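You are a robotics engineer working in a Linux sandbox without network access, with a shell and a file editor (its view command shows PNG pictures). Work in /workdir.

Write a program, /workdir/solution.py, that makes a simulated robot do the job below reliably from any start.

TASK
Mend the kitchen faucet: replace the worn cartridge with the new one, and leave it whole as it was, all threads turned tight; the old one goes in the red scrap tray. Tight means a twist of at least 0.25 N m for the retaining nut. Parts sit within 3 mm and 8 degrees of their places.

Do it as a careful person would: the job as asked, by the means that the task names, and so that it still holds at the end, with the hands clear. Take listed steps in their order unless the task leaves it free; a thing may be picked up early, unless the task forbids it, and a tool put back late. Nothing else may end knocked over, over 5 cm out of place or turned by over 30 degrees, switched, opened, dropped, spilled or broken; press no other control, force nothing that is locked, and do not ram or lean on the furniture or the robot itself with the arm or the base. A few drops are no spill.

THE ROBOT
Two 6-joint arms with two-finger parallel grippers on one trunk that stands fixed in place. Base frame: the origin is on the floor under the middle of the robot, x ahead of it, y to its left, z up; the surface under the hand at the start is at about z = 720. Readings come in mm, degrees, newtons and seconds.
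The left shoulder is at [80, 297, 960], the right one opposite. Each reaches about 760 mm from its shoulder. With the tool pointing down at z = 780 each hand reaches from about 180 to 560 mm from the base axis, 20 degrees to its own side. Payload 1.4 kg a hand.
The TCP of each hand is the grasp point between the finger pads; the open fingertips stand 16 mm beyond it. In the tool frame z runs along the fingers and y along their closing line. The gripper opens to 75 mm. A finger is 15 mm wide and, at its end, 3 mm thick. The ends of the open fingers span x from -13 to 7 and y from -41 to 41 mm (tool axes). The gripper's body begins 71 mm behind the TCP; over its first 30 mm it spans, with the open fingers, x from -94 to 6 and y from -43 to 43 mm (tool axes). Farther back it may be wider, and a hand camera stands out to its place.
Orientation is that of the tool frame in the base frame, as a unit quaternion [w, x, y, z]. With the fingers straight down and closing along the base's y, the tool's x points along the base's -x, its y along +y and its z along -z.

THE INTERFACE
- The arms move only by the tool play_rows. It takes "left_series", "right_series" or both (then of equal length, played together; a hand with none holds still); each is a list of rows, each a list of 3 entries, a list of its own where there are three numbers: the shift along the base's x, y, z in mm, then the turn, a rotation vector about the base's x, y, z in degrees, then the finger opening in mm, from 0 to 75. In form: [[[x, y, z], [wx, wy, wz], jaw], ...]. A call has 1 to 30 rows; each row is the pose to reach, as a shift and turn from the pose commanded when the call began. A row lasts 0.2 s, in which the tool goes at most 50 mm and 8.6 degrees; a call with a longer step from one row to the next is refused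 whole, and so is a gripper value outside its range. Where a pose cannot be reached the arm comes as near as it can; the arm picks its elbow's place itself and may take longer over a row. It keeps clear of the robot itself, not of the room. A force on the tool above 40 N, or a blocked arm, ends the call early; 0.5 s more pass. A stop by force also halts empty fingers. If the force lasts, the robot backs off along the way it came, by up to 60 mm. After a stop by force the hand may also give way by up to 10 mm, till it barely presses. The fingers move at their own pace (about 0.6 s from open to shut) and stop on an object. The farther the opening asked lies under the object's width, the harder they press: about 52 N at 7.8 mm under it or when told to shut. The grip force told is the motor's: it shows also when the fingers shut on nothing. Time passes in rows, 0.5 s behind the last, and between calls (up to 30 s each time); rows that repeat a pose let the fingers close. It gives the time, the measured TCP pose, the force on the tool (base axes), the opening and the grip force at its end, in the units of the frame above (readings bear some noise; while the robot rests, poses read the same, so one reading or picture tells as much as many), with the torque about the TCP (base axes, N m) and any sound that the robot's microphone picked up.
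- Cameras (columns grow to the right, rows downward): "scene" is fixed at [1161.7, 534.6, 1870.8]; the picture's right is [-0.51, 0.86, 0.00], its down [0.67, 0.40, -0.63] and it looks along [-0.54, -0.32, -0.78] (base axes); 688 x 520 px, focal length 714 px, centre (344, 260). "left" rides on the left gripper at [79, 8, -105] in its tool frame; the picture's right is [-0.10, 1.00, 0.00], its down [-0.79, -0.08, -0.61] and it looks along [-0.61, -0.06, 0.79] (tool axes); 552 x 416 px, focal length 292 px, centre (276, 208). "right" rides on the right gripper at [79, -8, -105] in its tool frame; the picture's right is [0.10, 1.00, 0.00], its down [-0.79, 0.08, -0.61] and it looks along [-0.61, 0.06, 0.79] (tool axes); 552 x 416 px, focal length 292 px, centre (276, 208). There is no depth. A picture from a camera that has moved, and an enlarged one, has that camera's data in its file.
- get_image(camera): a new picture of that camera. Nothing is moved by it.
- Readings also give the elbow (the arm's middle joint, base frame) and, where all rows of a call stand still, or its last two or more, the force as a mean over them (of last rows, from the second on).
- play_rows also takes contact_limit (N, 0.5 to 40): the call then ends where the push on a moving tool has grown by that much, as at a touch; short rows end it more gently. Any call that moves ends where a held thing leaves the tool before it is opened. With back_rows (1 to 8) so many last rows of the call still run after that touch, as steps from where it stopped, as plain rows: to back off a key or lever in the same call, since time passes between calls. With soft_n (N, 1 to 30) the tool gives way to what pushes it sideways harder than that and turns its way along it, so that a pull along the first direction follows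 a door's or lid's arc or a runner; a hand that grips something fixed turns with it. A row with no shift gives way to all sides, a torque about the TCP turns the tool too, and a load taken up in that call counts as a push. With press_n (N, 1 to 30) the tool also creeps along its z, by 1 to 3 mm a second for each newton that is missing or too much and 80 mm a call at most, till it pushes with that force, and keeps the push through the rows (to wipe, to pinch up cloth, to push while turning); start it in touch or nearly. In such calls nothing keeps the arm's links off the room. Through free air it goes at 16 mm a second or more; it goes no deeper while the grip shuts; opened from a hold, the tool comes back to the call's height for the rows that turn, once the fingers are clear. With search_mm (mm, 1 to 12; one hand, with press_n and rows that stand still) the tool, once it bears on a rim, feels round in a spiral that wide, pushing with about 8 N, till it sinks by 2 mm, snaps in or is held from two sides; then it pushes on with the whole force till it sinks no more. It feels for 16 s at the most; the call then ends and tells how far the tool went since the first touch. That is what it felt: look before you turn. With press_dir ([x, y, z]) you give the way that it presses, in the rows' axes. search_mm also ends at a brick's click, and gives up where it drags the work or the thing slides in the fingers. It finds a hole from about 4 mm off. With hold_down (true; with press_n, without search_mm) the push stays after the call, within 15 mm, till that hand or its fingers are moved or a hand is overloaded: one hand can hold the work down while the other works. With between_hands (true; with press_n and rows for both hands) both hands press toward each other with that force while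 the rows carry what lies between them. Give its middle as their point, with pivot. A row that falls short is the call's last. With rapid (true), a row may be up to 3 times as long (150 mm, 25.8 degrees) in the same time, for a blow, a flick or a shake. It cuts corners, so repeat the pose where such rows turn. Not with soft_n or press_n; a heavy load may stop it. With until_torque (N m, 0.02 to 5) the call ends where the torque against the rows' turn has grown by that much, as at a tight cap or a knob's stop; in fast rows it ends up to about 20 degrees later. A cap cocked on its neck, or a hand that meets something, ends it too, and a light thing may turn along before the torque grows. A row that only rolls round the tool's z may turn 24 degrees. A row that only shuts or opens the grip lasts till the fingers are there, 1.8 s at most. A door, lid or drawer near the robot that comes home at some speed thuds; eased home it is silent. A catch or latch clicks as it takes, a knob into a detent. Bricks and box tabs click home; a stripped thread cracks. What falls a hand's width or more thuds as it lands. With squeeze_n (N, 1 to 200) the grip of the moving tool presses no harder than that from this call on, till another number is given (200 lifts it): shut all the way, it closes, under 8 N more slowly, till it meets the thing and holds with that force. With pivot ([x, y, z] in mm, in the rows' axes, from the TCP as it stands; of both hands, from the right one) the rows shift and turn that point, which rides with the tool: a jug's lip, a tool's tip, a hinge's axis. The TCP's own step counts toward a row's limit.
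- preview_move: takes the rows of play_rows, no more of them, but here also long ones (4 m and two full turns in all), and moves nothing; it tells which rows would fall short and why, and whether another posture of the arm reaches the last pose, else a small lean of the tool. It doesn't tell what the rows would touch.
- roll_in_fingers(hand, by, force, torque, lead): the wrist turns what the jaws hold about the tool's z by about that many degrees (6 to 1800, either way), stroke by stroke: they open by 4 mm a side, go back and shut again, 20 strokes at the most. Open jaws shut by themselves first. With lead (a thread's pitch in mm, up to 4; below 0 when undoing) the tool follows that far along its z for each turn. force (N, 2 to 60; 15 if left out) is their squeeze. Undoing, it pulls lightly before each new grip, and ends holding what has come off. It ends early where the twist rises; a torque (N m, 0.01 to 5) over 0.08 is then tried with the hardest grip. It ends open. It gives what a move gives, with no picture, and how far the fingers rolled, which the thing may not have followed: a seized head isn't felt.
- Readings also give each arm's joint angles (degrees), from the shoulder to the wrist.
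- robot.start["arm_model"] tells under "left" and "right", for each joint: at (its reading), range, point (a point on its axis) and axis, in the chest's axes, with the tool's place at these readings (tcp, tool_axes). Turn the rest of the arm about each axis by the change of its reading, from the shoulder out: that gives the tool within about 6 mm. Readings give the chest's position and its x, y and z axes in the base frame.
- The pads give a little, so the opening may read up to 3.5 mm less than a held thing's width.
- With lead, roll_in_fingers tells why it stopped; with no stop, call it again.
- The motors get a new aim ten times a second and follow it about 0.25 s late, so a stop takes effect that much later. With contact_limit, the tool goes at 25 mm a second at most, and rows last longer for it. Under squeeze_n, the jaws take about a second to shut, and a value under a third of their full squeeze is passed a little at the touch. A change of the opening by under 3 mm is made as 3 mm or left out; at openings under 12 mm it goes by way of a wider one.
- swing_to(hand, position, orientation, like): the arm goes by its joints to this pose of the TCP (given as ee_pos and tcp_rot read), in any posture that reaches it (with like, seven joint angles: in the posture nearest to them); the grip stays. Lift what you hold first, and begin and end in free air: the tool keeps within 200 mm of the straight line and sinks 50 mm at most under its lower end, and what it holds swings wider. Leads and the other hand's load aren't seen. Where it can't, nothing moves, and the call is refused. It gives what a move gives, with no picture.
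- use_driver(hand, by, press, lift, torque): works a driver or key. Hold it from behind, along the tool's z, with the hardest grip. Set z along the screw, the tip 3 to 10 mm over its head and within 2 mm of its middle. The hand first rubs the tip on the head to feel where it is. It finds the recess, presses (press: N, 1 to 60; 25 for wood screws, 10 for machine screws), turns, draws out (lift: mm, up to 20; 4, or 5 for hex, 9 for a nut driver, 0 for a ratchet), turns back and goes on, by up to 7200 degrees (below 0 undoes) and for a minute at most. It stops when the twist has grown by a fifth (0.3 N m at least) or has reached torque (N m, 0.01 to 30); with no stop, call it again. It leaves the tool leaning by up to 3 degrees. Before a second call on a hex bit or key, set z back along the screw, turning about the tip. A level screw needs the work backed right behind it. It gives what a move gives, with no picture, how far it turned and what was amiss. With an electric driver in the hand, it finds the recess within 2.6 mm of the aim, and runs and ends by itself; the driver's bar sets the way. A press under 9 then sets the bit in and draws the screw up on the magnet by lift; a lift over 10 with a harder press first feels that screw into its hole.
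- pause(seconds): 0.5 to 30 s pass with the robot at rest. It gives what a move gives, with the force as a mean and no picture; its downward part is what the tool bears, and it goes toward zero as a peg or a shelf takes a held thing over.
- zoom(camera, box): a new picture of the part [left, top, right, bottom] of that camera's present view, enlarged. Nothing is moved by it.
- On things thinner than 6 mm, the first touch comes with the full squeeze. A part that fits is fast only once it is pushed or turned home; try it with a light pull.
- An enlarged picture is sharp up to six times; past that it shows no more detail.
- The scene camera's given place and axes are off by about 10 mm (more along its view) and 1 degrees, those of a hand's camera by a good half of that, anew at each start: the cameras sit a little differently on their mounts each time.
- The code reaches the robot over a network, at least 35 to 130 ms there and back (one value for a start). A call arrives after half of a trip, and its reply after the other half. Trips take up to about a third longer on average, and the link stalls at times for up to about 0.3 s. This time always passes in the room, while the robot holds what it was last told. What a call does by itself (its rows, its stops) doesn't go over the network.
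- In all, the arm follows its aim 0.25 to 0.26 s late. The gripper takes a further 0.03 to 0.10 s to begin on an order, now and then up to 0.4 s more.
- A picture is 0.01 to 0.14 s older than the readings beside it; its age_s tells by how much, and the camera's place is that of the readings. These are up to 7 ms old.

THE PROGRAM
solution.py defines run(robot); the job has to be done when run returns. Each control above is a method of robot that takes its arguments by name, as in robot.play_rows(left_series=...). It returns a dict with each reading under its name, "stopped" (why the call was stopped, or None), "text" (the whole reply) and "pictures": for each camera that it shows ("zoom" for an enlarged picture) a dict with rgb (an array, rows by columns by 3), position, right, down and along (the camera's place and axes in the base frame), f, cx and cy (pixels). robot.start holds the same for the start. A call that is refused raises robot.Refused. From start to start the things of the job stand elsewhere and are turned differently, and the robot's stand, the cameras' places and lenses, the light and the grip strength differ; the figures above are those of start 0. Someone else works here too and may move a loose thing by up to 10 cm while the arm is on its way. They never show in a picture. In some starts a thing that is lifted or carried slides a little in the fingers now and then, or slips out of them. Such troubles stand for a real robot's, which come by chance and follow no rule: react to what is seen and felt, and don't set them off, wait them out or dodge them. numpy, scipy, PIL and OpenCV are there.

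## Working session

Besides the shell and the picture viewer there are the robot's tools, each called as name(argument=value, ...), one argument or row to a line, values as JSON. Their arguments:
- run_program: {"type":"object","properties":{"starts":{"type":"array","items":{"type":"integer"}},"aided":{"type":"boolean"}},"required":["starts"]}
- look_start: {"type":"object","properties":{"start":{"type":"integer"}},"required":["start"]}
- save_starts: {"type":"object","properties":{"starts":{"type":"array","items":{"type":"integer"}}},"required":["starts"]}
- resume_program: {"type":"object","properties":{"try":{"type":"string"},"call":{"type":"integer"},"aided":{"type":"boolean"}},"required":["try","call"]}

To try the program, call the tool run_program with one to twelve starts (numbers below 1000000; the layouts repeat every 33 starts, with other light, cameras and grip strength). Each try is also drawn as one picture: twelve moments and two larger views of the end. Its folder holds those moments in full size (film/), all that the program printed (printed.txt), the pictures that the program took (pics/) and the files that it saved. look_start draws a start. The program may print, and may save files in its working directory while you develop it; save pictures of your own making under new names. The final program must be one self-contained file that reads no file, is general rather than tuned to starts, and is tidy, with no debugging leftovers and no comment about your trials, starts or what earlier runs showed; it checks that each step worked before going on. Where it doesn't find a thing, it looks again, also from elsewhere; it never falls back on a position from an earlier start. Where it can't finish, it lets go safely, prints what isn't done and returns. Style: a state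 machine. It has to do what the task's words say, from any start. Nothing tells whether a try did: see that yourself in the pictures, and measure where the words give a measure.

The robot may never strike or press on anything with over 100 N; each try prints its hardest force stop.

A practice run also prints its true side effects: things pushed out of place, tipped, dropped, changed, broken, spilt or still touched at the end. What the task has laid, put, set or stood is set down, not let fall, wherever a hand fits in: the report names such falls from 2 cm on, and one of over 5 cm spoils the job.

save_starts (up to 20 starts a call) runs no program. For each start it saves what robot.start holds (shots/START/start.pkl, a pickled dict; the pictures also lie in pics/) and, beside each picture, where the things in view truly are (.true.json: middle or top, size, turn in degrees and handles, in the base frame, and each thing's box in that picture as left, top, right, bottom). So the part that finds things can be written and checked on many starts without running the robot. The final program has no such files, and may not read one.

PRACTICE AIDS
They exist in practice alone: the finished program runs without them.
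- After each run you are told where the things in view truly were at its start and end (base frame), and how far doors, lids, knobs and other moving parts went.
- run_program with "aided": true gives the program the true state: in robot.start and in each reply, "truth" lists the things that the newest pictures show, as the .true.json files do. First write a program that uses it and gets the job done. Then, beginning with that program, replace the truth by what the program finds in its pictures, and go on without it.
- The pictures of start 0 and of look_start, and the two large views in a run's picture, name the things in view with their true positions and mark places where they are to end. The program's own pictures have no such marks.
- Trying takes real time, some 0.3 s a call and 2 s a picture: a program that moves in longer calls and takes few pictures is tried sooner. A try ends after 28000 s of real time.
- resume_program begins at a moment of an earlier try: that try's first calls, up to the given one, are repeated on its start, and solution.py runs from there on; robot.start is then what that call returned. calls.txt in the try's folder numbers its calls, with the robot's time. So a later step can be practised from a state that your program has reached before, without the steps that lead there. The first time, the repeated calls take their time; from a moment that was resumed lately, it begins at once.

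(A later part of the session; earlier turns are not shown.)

```bash
cd /workdir; cat src/i_job.py
```

```text
# ---------------------------------------------------------------- the job

class State(Enum):
    (PARK_RIGHT_ARM, CALIBRATE, SURVEY, NEXT_STEP, TAKE, UNSCREW, LIFT, PUT_ASIDE, SCRAP, MOUNT, PUSH_HOME,
     SNAP_ON, SCREW_ON, TIGHTEN, RELEASE, CHECK, RECOVER, FINISH, GIVE_UP, END) = range(20)


class Job:
    """The state machine. Each state has a method of its name, which returns the next state."""

    TRIES = 9
    TIGHT = 0.45
    TASKS = {State.PUT_ASIDE: "take the {} off", State.SCRAP: "put the {} in the scrap tray",
             State.MOUNT: "mount the {}"}

    def __init__(self, robot):
        self.robot, self.mishaps = robot, (Trouble, ValueError, robot.Refused)
        self.arm = Arm(robot)
        self.scene = scene = Scene(self.arm)
        self.planner = Planner(scene)
        covers = scene.parts[:5]
        self.steps = ([(part, State.PUT_ASIDE) for part in covers] + [(scene.worn, State.SCRAP)]
                      + [(part, State.MOUNT) for part in [scene.new] + covers[::-1]])
        self.state, self.part, self.purpose, self.goal = State.PARK_RIGHT_ARM, None, None, None
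        self.failed, self.troubles = None, []
        self.take_anew = self.fast = False

    def run(self):
        while self.state is not State.END:
            self.advance()

    def advance(self):
        try:
            self.state = getattr(self, self.state.name.lower())()
        except self.mishaps as trouble:
            self.troubles.append(trouble)
            if self.scene.held:
                self.scene.held.frame = self.scene.held_frame
                if isinstance(trouble, Slipped):
                    self.scene.held.lost, self.scene.held = True, None
            if self.state is not State.RECOVER:
                self.failed = self.state
            spent = sum(getattr(trouble, "weight", 1) for trouble in self.troubles)
            self.state = State.RECOVER if spent <= self.TRIES else State.GIVE_UP

    # ---- getting ready

    def park_right_arm(self):
        """Takes the right hand up, over the leaflet and to the side."""
        here = tool_reading(self.arm.reply, "right")
        raised = hand_pose([*here[:2, 3], 1055], 0, 25)
        poses = between(here, raised, 20, 7) + [raised] + between(raised, hand_pose([240, -400, 1055], -35, 25), 35, 7)
        rows = as_rows(here, poses, WIDE_OPEN)
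        self.arm.reply = self.robot.play_rows(right_series=rows)
        if self.arm.reply["right_ee_pos"][1] > -330:
            raise Trouble("the right arm does not get out of the way")
        return State.CALIBRATE

    def calibrate(self):
        self.scene.calibrate()
        return State.SURVEY

    def survey(self):
        self.scene.survey()
        return State.NEXT_STEP

    def next_step(self):
        self.troubles, self.planner.tried = [], []
        if not self.steps:
            return State.FINISH
        self.part, self.purpose = self.steps[0]
        if self.purpose is State.SCRAP:
            self.scene.overlook(self.scene.tray.frame[:3, 3])
            self.scene.find(self.scene.tray, by_colour=True)
        return State.TAKE

    # ---- picking up

    def take(self):
        arm, scene, part = self.arm, self.scene, self.part
        self.fast, self.take_anew = False, part.fallen
        if len(self.planner.tried) > self.TRIES:
            raise Trouble(f"the {part.name} does not stay where it belongs")
        goal = {State.MOUNT: part.seat, State.SCRAP: scene.tray.frame}.get(self.purpose)
        grasp, width, opening = self.planner.grasp(part, goal)
        arm.opening, tool = opening, part.frame @ grasp
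        scene.travel(stand_off(tool))
        for near in (False, True):
            before = part.frame
            if not scene.see(part, 0.38 if near else 0.48):
                raise Trouble(f"the {part.name} is not where it was")
            change = turn_vector(part.frame[:3, :3] @ before[:3, :3].T)
            if part.fallen:
                shift = apply(part.frame, part.middle * UP) - apply(before, part.middle * UP)
                tool = part.turned(shifted(before, shift), change * UP) @ grasp
            elif norm(change) < 20:
                tool = part.frame @ grasp
            else:
                arm.move(stand_off(tool))
                return State.TAKE
            if not near and not arm.move(stand_off(tool), tool @ pose(-3 * UP), step=10, contact_limit=12):
                raise Trouble(f"the fingers met something on their way to the {part.name}")
            grasp = inv(part.frame) @ tool
        for rise in (0, 1.5, 3):
            arm.settle(shifted(tool, rise * UP), 1.2, tries=4)
            if scene.grip(part, width):
                return State.UNSCREW if part is scene.nut and part.on_faucet else State.LIFT
            if arm.gap < width:
                break
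            arm.grip(opening)
        raise Trouble(f"the fingers have not got the {part.name}")

    def unscrew(self):
        arm = self.arm
        sweep = self.planner.sweep(self.part)
        for _ in range(60 // (len(sweep) - 1)):
            self.regrip(sweep[0])
            arm.move(*sweep[1:], twist=7.9)
            level = arm.tool[2, 3]
            arm.nudge(7 * UP, step=2)
            if arm.tool[2, 3] > level + 3.2:
                return State.LIFT
        raise Trouble("the nut does not come off")

    def regrip(self, tool):
        """Lets go of the nut, goes round it to a new pose and takes it again."""
        arm, scene, nut = self.arm, self.scene, self.part
        scene.let_go()
        arm.move(tool)
        arm.settle(tool, 2.0, tries=2)
        nut.frame = upright(nut.seat[:3, 3] + 3 * UP, hand_angles(arm.tool)[0])
        if not scene.grip(nut, nut.width):
            raise Trouble("the fingers have not got the nut")

    def lift(self):
        arm, scene, part = self.arm, self.scene, self.part
        rise = (part.clear if part.on_faucet else 30) - part.lowest(arm.aim @ inv(scene.grasp))
        if rise > 0 and not arm.nudge(rise * UP, step=4 if part.on_faucet else 8):
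            raise Trouble(f"the {part.name} does not come off")
        scene.see_held()
        return State.PUT_ASIDE if self.take_anew else self.purpose

    # ---- putting down

    def set_down(self, goal):
        arm, scene = self.arm, self.scene
        scene.see_held()
        arm.move(shifted(goal, 12 * UP) @ scene.grasp, step=8, contact_limit=12)
        arm.press([goal @ scene.grasp] * 12, 2)
        if (arm.tool - goal @ scene.grasp)[2, 3] > 10:
            raise Trouble(f"something is under the {scene.held.name}")
        return State.RELEASE

    def put_aside(self):
        _, goal = self.planner.parking(self.part, self.scene.grasp, self.arm.gap)
        if goal is None:
            raise Trouble(f"there is no place to put the {self.part.name}")
        self.scene.travel(shifted(goal, 45 * UP) @ self.scene.grasp)
        self.scene.check_free(goal)
        return self.set_down(goal)

    def scrap(self):
        scene, tray = self.scene, self.scene.tray
        goal = self.planner.turned(pose([*tray.frame[:2, 3], TRAY_FLOOR]))
        if goal is None:
            return State.PUT_ASIDE
        scene.travel(shifted(goal, 55 * UP) @ scene.grasp)
        if not scene.see(tray):
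            scene.find(tray, by_colour=True)
            raise Trouble("the scrap tray is not where it was")
        goal[:2, 3] = tray.frame[:2, 3]
        self.arm.move(shifted(goal, 50 * UP) @ scene.grasp)
        self.fast = True
        return self.set_down(goal)

    # ---- mounting

    def mount(self):
        """Starts the part in its close fit: aslant, so that it finds the middle by itself."""
        arm, scene, part = self.arm, self.scene, self.part
        self.goal, arm.snapped = self.planner.turned(part.seat), False
        if self.goal is None:
            return State.PUT_ASIDE
        scene.travel(self.tool_at(part.clear))
        if not scene.see_held():
            raise Trouble(f"the {part.name} cannot be made out in the fingers")
        arm.settle(self.tool_at(part.clear - 3), 1.5)
        way = along(hand_angles(arm.tool)[0]) * (-1 if part is scene.new else 1)
        bias = np.zeros(3)
        for _ in range(5):
            arm.move(self.tool_at(part.entry + 5, -2.5 * way, 6), step=5, contact_limit=8)
            scene.see_held()
            arm.settle(self.tool_at(part.entry + 5, -2.5 * way, 6), 1.5, tries=2)
            slides = np.interp(range(30), [5, 12, 20, 23], [-2.5, 2.5, 2.5, 0])
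            slants = np.interp(range(30), [12, 20], [6, 0])
            arm.press([self.tool_at(part.entry, slide * way + bias * min(row / 10, 1), slant)
                       for row, (slide, slant) in enumerate(zip(slides, slants))], 3)
            scene.see_held()
            if part.frame[2, 3] < part.entry - 2.5:
                return State.PUSH_HOME
            bias = np.clip(bias - 0.8 * part.frame[:3, 3], -5, 5) * [1, 1, 0]
            arm.move(self.tool_at(part.entry + 9))
        raise Trouble(f"the {part.name} does not go on")

    def tool_at(self, height, aside=0.0, slant=0.0, twist=0.0):
        """The tool's pose when the held part is so high over the faucet, and so far off."""
        lean = turn(slant * along(hand_angles(self.goal @ self.scene.grasp)[0] - 90))
        return pose(aside + height * UP, lean @ turn(twist * UP) @ self.goal[:3, :3]) @ self.scene.grasp

    def push_home(self):
        """Works the part down with a wiggle, wider and firmer each time."""
        arm, scene, part = self.arm, self.scene, self.part
        home = part.seat[2, 3] + (6 if part is scene.nut else 0)
        for force, twist in ((3, 4), (3, 8), (4, 12), (6, 6), (9, 6), (12, 4), (None, None)):
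            if part.frame[2, 3] < home + 1.6:
                self.fast = part not in (scene.nut, scene.dome)
                return {scene.nut: State.SCREW_ON, scene.dome: State.SNAP_ON}.get(part, State.RELEASE)
            if force:
                sizes = np.interp(range(30), [2, 8, 20, 25], [0, 1, 1, 0])
                twists = (twist if part is scene.new else 4) * np.sin(np.arange(30) / 3)
                arm.press([self.tool_at(part.frame[2, 3], 1.8 * size * along(40.0 * row), 0, size * twists[row])
                           for row, size in enumerate(sizes)], force)
                scene.see_held()
        part.key_votes[0] -= 0.5
        raise Trouble(f"the {part.name} does not go home")

    def snap_on(self):
        for force in (8, 14, 20, 26, 30):
            if not self.arm.snapped:
                self.arm.press([self.tool_at(self.part.seat[2, 3])] * 12, force)
        if not self.arm.snapped:
            raise Trouble("the dome does not snap home")
        self.fast = True
        return State.RELEASE

    def screw_on(self):
        sweep = self.planner.sweep(self.part)[::-1]
        for _ in range(60 // (len(sweep) - 1)):
            self.regrip(sweep[0])
            if not self.arm.move(*shifted(sweep[1:], -2.5 * UP), twist=4.4, until_torque=0.25):
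                return State.TIGHTEN
        raise Trouble("the nut does not come down")

    def tighten(self):
        """Twists the nut in small steps, till the hand at rest bears well over the twist that is asked."""
        arm = self.arm
        self.part.frame = self.scene.held_frame
        self.regrip(self.planner.sweep(self.part)[-1])
        slack, start = np.clip(arm.twist, 0, 0.1), arm.aim
        for angle in np.arange(2, 30, 2):
            arm.follow([pose(rotation=turn(-angle * UP)) @ start] * 5)
            if arm.twist - slack > self.TIGHT:
                self.fast = True
                return State.RELEASE
        raise Trouble("the nut is not yet tight")

    # ---- ending a step

    def release(self):
        scene, part = self.scene, self.part
        scene.let_go()
        if not part.on_faucet:
            top = part.frame[:3, :3] @ part.rests[0][0]
            part.frame, part.lost = part.turned(part.frame, np.degrees(np.cross(top, UP))), top[2] < 0.99
        scene.back_off()
        return State.CHECK

    def check(self):
        """Looks where the part is, and whether that ends the step."""
        scene, part = self.scene, self.part
        scene.find(part)
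        if self.purpose is State.MOUNT:
            done = self.fast and part.seated
        elif self.purpose is State.SCRAP:
            done = (self.fast or self.troubles[2:]) and scene.in_tray(apply(part.frame, part.middle), -15)
        else:
            done = not part.fallen and part.lowest(part.frame) < 10 and not scene.in_tray(part.frame[:3, 3])
        if not done:
            return State.TAKE
        self.steps.pop(0)
        return State.NEXT_STEP

    def recover(self):
        """Chooses where to take the work up again after a trouble."""
        if self.failed in (State.PARK_RIGHT_ARM, State.CALIBRATE, State.SURVEY, State.NEXT_STEP, State.FINISH):
            return self.failed
        if not self.scene.held:
            self.arm.grip(max(self.arm.opening, opening_for(self.part.width)))
            self.scene.back_off()
            return State.CHECK
        if self.failed is State.TIGHTEN:
            return State.SCREW_ON
        if self.failed in (State.UNSCREW, State.SCREW_ON, State.RELEASE):
            return State.RELEASE
        self.take_anew |= self.failed in (State.MOUNT, State.PUSH_HOME, State.SNAP_ON)
        return State.LIFT

    # ---- ending the job

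    def finish(self):
        self.scene.overlook(60 * UP)
        print("The faucet is mended, and the worn cartridge is in the scrap tray.")
        return State.END

    def lower(self):
        self.arm.nudge(-UP * max(self.part.lowest(self.scene.held_frame), 0), step=5, contact_limit=6)

    def give_up(self):
        """Sets down what is held, takes the hand away and tells what is left."""
        arm, scene = self.arm, self.scene
        for attempt in (self.put_aside, self.put_aside, self.put_aside, self.lower):
            with suppress(*self.mishaps):
                if scene.held:
                    if not scene.held.on_faucet or scene.held_frame[2, 3] > scene.held.clear - 5:
                        attempt()
                    scene.let_go()
        with suppress(*self.mishaps):
            arm.grip(opening_for(arm.gap))
            scene.back_off()
            arm.nudge(UP * max(230 - arm.tool[2, 3], 0))
        print(f"Stopped, because {self.troubles[-1]}. Not done:")
        for part, purpose in self.steps:
            print("-", self.TASKS[purpose].format(part.name))
        return State.END


def run(robot):
    Job(robot).run()
```

```bash
cd /workdir; cat src/a_geometry.py src/b_model.py src/c_arm.py
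```

```text
"""Replaces the worn cartridge of the kitchen faucet, with the left arm and its camera.

Places are given in the faucet's frame: the origin lies on the table under the faucet's axis,
and the axes are those of the robot's base. Units are mm, degrees, N and N m.
A pose is a 4 x 4 matrix; a part's own frame has its origin in the middle of its underside.
"""
from collections import namedtuple
from contextlib import suppress
from enum import Enum
from itertools import product
from operator import attrgetter

import cv2
import numpy as np
from numpy.linalg import inv, norm
from scipy import ndimage
from scipy.optimize import least_squares
from scipy.spatial.transform import Rotation

UP = np.array([0.0, 0.0, 1.0])
FINGERS_DOWN = np.diag([-1.0, 1.0, -1.0])
FINGERTIP = np.array([5.3, 0.0, 16.0])
PAD = np.array([1.0, 0.0, 11.0])
EASY_UP = np.array([-0.242, 0.0, -0.970])  # upward in the tool's frame, when the hand is most at ease
WIDE_OPEN = 75.0
ROBOT_FRONT = 165.0
ROOM_COLOUR = np.array([1.18, 1.0, 0.79])
BOARD_TOP = 18.0
BOARD_HOLES = np.array([[x, y, BOARD_TOP] for x in (-58, 58) for y in (-48, 48)])


class Trouble(Exception):
    """A step did not work. Its weight tells how much of the patience with that step it uses up."""

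    weight = 1


class Missing(Trouble):
    """A thing was looked for from all sides in vain."""

    weight = 4


class Slipped(Trouble):
    """The held part has left the fingers."""


# ---------------------------------------------------------------- geometry

def turn(vector):
    return Rotation.from_rotvec(vector, degrees=True).as_matrix()


def turn_vector(rotation):
    return Rotation.from_matrix(rotation).as_rotvec(degrees=True)


def pose(position=(0, 0, 0), rotation=None):
    result = np.eye(4)
    result[:3, 3] = position
    if rotation is not None:
        result[:3, :3] = rotation
    return result


def upright(position, yaw=0.0):
    return pose(position, turn([0, 0, yaw]))


def shifted(frame, shift):
    return pose(shift) @ frame


def apply(frame, points):
    return np.asarray(points, float) @ frame[:3, :3].T + frame[:3, 3]


def unit(vectors):
    return vectors / norm(vectors, axis=-1, keepdims=True)


def heading(vector):
    return np.degrees(np.arctan2(vector[1], vector[0]))


def along(angle):
    """Level unit vectors with these headings."""
    angle = np.radians(angle)
    return np.stack([np.cos(angle), np.sin(angle), 0 * angle], -1)


def wrapped(angle, period=360.0):
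    return (angle + period / 2) % period - period / 2


def tilt_of(frame):
    return np.degrees(np.arccos(np.clip(frame[2, 2], -1, 1)))


def hand_pose(position, yaw, pitch, roll=0.0):
    """The tool pointing down, its fingers leaning toward the heading yaw by pitch."""
    rotation = Rotation.from_euler("ZYX", [yaw, -pitch, roll], degrees=True).as_matrix()
    return pose(position, rotation @ FINGERS_DOWN)


def hand_angles(tool):
    return Rotation.from_matrix(tool[..., :3, :3] @ FINGERS_DOWN).as_euler("ZYX", degrees=True) * [1, -1, 1]


def between(start, end, shift, twist):
    """Poses on the straight way to the end, at most so many mm and degrees apart."""
    line, vector = end[:3, 3] - start[:3, 3], turn_vector(end[:3, :3] @ start[:3, :3].T)
    count = int(max(norm(line) / shift, norm(vector) / twist)) + 1
    return [pose(start[:3, 3] + line * share, turn(vector * share) @ start[:3, :3])
            for share in np.arange(1, count + 1) / count]


def as_rows(start, poses, opening):
    return [[(goal[:3, 3] - start[:3, 3]).tolist(), turn_vector(goal[:3, :3] @ start[:3, :3].T).tolist(),
             float(opening)] for goal in poses]


def tool_reading(reply, side="left"):
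    w, x, y, z = reply[side + "_tcp_rot"]
    return pose(reply[side + "_ee_pos"], Rotation.from_quat([x, y, z, w]).as_matrix())


def camera_reading(picture):
    axes = np.array([picture["right"], picture["down"], picture["along"]], float).T
    return pose(picture["position"], Rotation.from_matrix(axes).as_matrix())


# ---------------------------------------------------------------- the arm's model

class ArmModel:
    """Kinematics of the left arm, and how its true pose differs from the one that is read.

    The unknowns are the faucet's place, each joint's offset and its sag under gravity, and the
    camera's seat on the hand. They are fitted to sightings of known points of the faucet.
    """

    JOINTS = [0, 1, 3, 4, 5, 6]
    MASSES = np.array([0, 0, 1.25, 0.95, 0.4, 0.45, 0.25])
    SPREAD = np.r_[300, 300, 20, [2.0] * 6, [0.3] * 6, [5.0] * 3, [0.5] * 3]
    BACKLASH = 0.15
    LEAST_ELBOW = 21.0
    LEVER = 120.0  # mm of shift that count as much as a radian of turn

    def __init__(self, start):
        model = start["arm_model"]["left"]
        chest = np.array(start["chest position"])
        self.zero = np.array(model["at"])[self.JOINTS]
        self.points = np.array(model["point"])[self.JOINTS] + chest
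        self.axes = unit(np.array(model["axis"], float)[self.JOINTS])
        self.cross = np.cross(np.eye(3), self.axes[:, None])
        self.tool = pose(np.array(model["tcp"]) + chest,
                         Rotation.from_matrix(np.array(model["tool_axes"]).T).as_matrix())
        self.low, self.high = (np.array(model["range"], float)[self.JOINTS] + [2, -2]).T
        self.low[2] = self.LEAST_ELBOW
        self.picture = start["pictures"]["left"]
        self.gains = white_balance(self.picture["rgb"])
        self.read_mount = inv(tool_reading(start)) @ camera_reading(self.picture)
        self.guess = np.r_[0, 0, 720, np.zeros(18)]
        self.fitted = self.guess.copy()
        self.local = np.eye(4)

    @property
    def shoulder(self):
        return self.points[0] - self.fitted[:3]

    @property
    def front(self):
        """The x at which the robot's own body ends."""
        return ROBOT_FRONT - self.fitted[0]

    def chain(self, joints):
        """Tool poses, joint points and joint axes for rows of joint angles, in the base frame."""
        angles = np.radians(joints - self.zero)[:, :, None, None]
        turns = np.eye(3) + np.sin(angles) * self.cross + (1 - np.cos(angles)) * (self.cross @ self.cross)
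        link = np.tile(np.eye(4), (len(joints), 1, 1))
        step, points, axes = link.copy(), [], []
        for i, (point, axis) in enumerate(zip(self.points, self.axes)):
            points.append(link[:, :3, :3] @ point + link[:, :3, 3])
            axes.append(link[:, :3, :3] @ axis)
            step[:, :3, :3], step[:, :3, 3] = turns[:, i], point - turns[:, i] @ point
            link = link @ step
        return link @ self.tool, np.stack(points, 1), np.stack(axes, 1)

    def true_joints(self, joints, fitted):
        tools, points, axes = self.chain(joints)
        lumps = np.concatenate([points, tools[:, None, :3, 3]], 1)
        masses = np.triu(np.tile(self.MASSES, (6, 1)), 1)
        moments = masses @ lumps - masses.sum(1)[:, None] * points
        torques = (axes * np.cross(moments, -9.81e-3 * UP)).sum(2)
        return joints + fitted[3:9] + fitted[9:15] * torques

    def true_tools(self, joints, fitted):
        return self.local @ pose(-fitted[:3]) @ self.chain(self.true_joints(joints, fitted))[0]

    def corrected(self, joints, reading):
        """The true tool pose that goes with a read one."""
        return (self.true_tools(joints[None], self.fitted) @ inv(self.chain(joints[None])[0]))[0] @ reading

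    def mount(self, fitted=None):
        fitted = self.fitted if fitted is None else fitted
        return shifted(self.read_mount, fitted[15:18]) @ pose(rotation=turn(fitted[18:21]))

    def solve(self, goals):
        """Joint angles that bring the tool nearest to each goal, and by how many mm they miss."""
        goals = np.asarray(goals)
        bearing = heading((goals[:, :3, 3] - self.shoulder).T)
        joints = np.tile([0.0, 40, 90, 30, 90, 0], (len(goals), 1))
        joints[:, 0] = -bearing
        joints[:, 5] = np.clip(wrapped(heading(-goals[:, :3, 1].T) + 90 - bearing), self.low[5], self.high[5])
        miss, unsolved = np.zeros(len(goals)), np.arange(len(goals))
        for _ in range(40):
            step, miss[unsolved] = self.step_toward(goals[unsolved], joints[unsolved])
            size = abs(step).max(1)
            joints[unsolved] = np.clip(joints[unsolved] + step / np.maximum(1, size / 20)[:, None], self.low, self.high)
            unsolved = unsolved[size > 0.002 + 0.02 * miss[unsolved]]
            if not unsolved.size:
                break
        return joints, miss

    def step_toward(self, goals, joints):
        """The changes of the joint angles that lead toward the goals, and how far off these still are."""
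        tools, points, axes = self.chain(self.true_joints(joints, self.fitted))
        goals = pose(self.fitted[:3]) @ inv(self.local) @ goals
        twist = np.radians(turn_vector(goals[:, :3, :3] @ tools[:, :3, :3].transpose(0, 2, 1)))
        error = np.c_[goals[:, :3, 3] - tools[:, :3, 3], self.LEVER * twist]
        slopes = np.concatenate([np.cross(axes, tools[:, None, :3, 3] - points), self.LEVER * axes], 2)
        for _ in range(3):
            normal = slopes @ slopes.transpose(0, 2, 1) + 10 * np.eye(6)
            step = np.degrees(np.linalg.solve(normal, slopes @ error[..., None]))[..., 0]
            slopes[(joints <= self.low) & (step < 0) | (joints >= self.high) & (step > 0)] = 0
        return step, norm(error, axis=1)

    def ease(self, goals):
        """How far each pose keeps from the end of the arm's reach and roll, in degrees."""
        joints, miss = self.solve(goals)
        room = np.minimum(joints - self.low, self.high - joints).min(1)
        return np.where(miss < 0.5, room, -miss - 1)

    def viewpoints(self, target, distances, yaws, pitches):
        """Tool poses within easy reach, high over everything, whose camera sees the target."""
        poses, mount, bearing = [], self.mount(), heading(target - self.shoulder)
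        for distance, yaw, pitch, side in product(distances, yaws, pitches, (0, -0.3, 0.3)):
            hand = hand_pose([0, 0, 0], bearing + yaw, pitch)
            poses.append(shifted(hand, target - apply(hand @ mount, distance * unit(np.array([side, -0.28, 1])))))
        poses = np.array(poses)
        eyes = (poses @ mount)[:, :3, 3]
        return poses[(poses[:, 2, 3] > 185) & (eyes[:, 0] > self.front) & (eyes[:, 1] > -160) & (self.ease(poses) > 6)]

    def misses(self, view, points, pixels, joints, fitted):
        """For rows of joint angles, how far the points would be seen from their pixels, in radians."""
        offset = inv(self.chain(view.joints[None])[0][0]) @ view.reading
        cameras = self.true_tools(joints, fitted) @ offset @ self.mount(fitted)
        seen = (points - cameras[:, None, :3, 3]) @ cameras[:, :3, :3]
        return (seen[..., :2] / seen[..., 2:] - (pixels - view.centre) / view.focal).reshape(len(joints), -1)

    def fit(self, sightings, tips=None):
        """Fits the unknowns to sightings, each a view, known points, and their pixels in the view.

        tips gives the fingertips' places in the tool's frame and their bearings from the camera.
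        """
        whiteners = []
        for view, points, pixels in sightings:
            loose = view.joints + np.r_[np.zeros((1, 6)), self.BACKLASH * np.eye(6)]
            spread = self.misses(view, points, pixels, loose, self.fitted)
            spread = spread[1:] - spread[0]
            whiteners.append(inv(np.linalg.cholesky(spread.T @ spread + 4e-4 ** 2 * np.eye(pixels.size))))

        def residuals(fitted):
            seen = [whiten @ self.misses(*sighting, sighting[0].joints[None], fitted)[0]
                    for whiten, sighting in zip(whiteners, sightings)]
            if tips:
                points = apply(inv(self.mount(fitted)), tips[0])
                seen.append((points[:, :2] / points[:, 2:] - tips[1]).ravel() / 7e-4)
            return np.concatenate(seen + [(fitted - self.guess) / self.SPREAD])

        rough = least_squares(residuals, self.fitted, x_scale=self.SPREAD, max_nfev=10)
        self.fitted = least_squares(residuals, rough.x, x_scale=self.SPREAD, max_nfev=10,
                                    loss="soft_l1", f_scale=3).x


# ---------------------------------------------------------------- moving the arm

class Arm:
    """Moves the left hand to true poses in the faucet's frame and takes its pictures."""

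    def __init__(self, robot):
        self.robot = robot
        self.model = ArmModel(robot.start)
        self.reply = robot.start
        self.command = tool_reading(self.reply)
        self.opening = WIDE_OPEN
        self.holding = False
        self.snapped = False

    @property
    def joints(self):
        return np.array(self.reply["left_joint angles"])[ArmModel.JOINTS]

    @property
    def tool(self):
        return self.model.corrected(self.joints, tool_reading(self.reply))

    @property
    def aim(self):
        """The true pose that is commanded now; the soft arm rests a little off it."""
        return self.model.corrected(self.joints, self.command)

    @property
    def gap(self):
        return self.reply["left_finger_gap"]

    @property
    def force(self):
        return np.array(self.reply["left_ft_force"])

    @property
    def twist(self):
        return self.reply["left_moment"][2]

    def play(self, poses, **options):
        """Plays read poses as rows. Returns whether they ran to their end."""
        for first in range(0, len(poses), 30):
            batch = poses[first:first + 30]
            self.reply = self.robot.play_rows(left_series=as_rows(self.command, batch, self.opening), **options)
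            self.command, reading = batch[-1], tool_reading(self.reply)
            self.snapped |= "snap" in self.reply["text"]
            short = "out of reach" in self.reply["text"]
            if self.reply["stopped"] or short:
                self.command = reading
            elif "press_n" in options:
                self.command = shifted(self.command, UP * ((reading - self.command)[2, 3] - 2 - options["press_n"] / 3))
            if self.holding and self.gap < self.holding:
                self.holding = False
                raise Slipped("a part slipped out of the fingers")
            if short:
                raise Trouble("the arm cannot get where it should")
            if self.reply["stopped"]:
                return False
        return True

    def follow(self, goals, **options):
        """Goes through true poses, one a row."""
        joints, miss = self.model.solve(goals)
        if miss[-1] > 15 or miss.max() > 45:
            raise Trouble("a place is out of reach")
        poses = [self.command]
        for goal in self.model.chain(joints)[0]:
            poses += between(poses[-1], goal, 49, 8.5)
        return self.play(poses[1:], **options)

    def move(self, *goals, step=35.0, twist=7.5, **options):
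        """Goes straight to each goal in turn, by at most step mm and twist degrees a row."""
        rows, last = [], self.aim
        for goal in goals:
            shift, angles = goal[:3, 3] - last[:3, 3], hand_angles(last)
            change = hand_angles(goal) - angles
            count = int(max(norm(shift) / step, norm(change) / twist)) + 1
            rows += [hand_pose(last[:3, 3] + shift * share, *(angles + change * share))
                     for share in np.arange(1, count + 1) / count]
            last = goal
        return self.follow(rows + [last], **options)

    def allow_for_lag(self, share):
        """Takes a share of the tool's lag as lasting, so that the next moves make up for it."""
        lag = tool_reading(self.reply) @ inv(self.command)
        place = self.command[:3, 3] + share * (apply(lag, self.command[:3, 3]) - self.command[:3, 3])
        self.command = pose(place, turn(share * turn_vector(lag[:3, :3])) @ self.command[:3, :3])

    def travel(self, goal, height):
        """Goes to a goal by way of a height that is clear of everything."""
        over = [shifted(end, UP * max(0.0, height - end[2, 3])) for end in (self.aim, goal)]
        if not self.move(*over, goal, goal):
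            raise Trouble("the hand met something on its way")
        self.allow_for_lag(0.4)

    def nudge(self, shift, **options):
        return self.move(shifted(self.aim, shift), **options)

    def settle(self, goal, within, tries=3):
        """Creeps up to a goal in free air."""
        for _ in range(tries):
            if norm((goal - self.tool)[:3, 3]) < within:
                break
            if norm((goal - self.aim)[:3, 3]) < within + 1:
                self.allow_for_lag(0.6)
            if not self.move(goal, step=5):
                raise Trouble("the hand met something")

    def press(self, goals, force):
        """Goes through the poses while the tool sinks as far as a push of this force takes it."""
        level = UP * (self.aim - goals[0])[2, 3]
        return self.follow(shifted(np.array(goals), level), press_n=force, press_dir=[0, 0, -1])

    def rest(self):
        self.play([self.command] * 4)

    def grip(self, opening):
        self.opening, self.holding = opening, False
        self.rest()

    def look(self, around=None, radius=45.0):
        """A picture from the hand; with points given, enlarged to show radius mm around them."""
        if around is None:
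            picture = self.robot.get_image(camera="left")["pictures"]["left"]
        else:
            whole = self.model.picture
            size = np.array(whole["rgb"].shape[1::-1])
            seen = apply(inv(self.tool @ self.model.mount()), np.atleast_2d(around))
            pixels = seen[:, :2] / seen[:, 2:] * whole["f"] + [whole["cx"], whole["cy"]]
            margin = radius * whole["f"] / seen[:, 2:]
            low, high = (pixels - margin).min(0), (pixels + margin).max(0)
            extent = size * np.clip(((high - low) / size).max(), 1 / 6, 1)
            corner = np.clip((low + high - extent) / 2, 0, size - extent)
            box = np.r_[corner, corner + extent].astype(int).tolist()
            picture = self.robot.zoom(camera="left", box=box)["pictures"]["zoom"]
        return View(picture, self.model, self.joints, self.gap)
```

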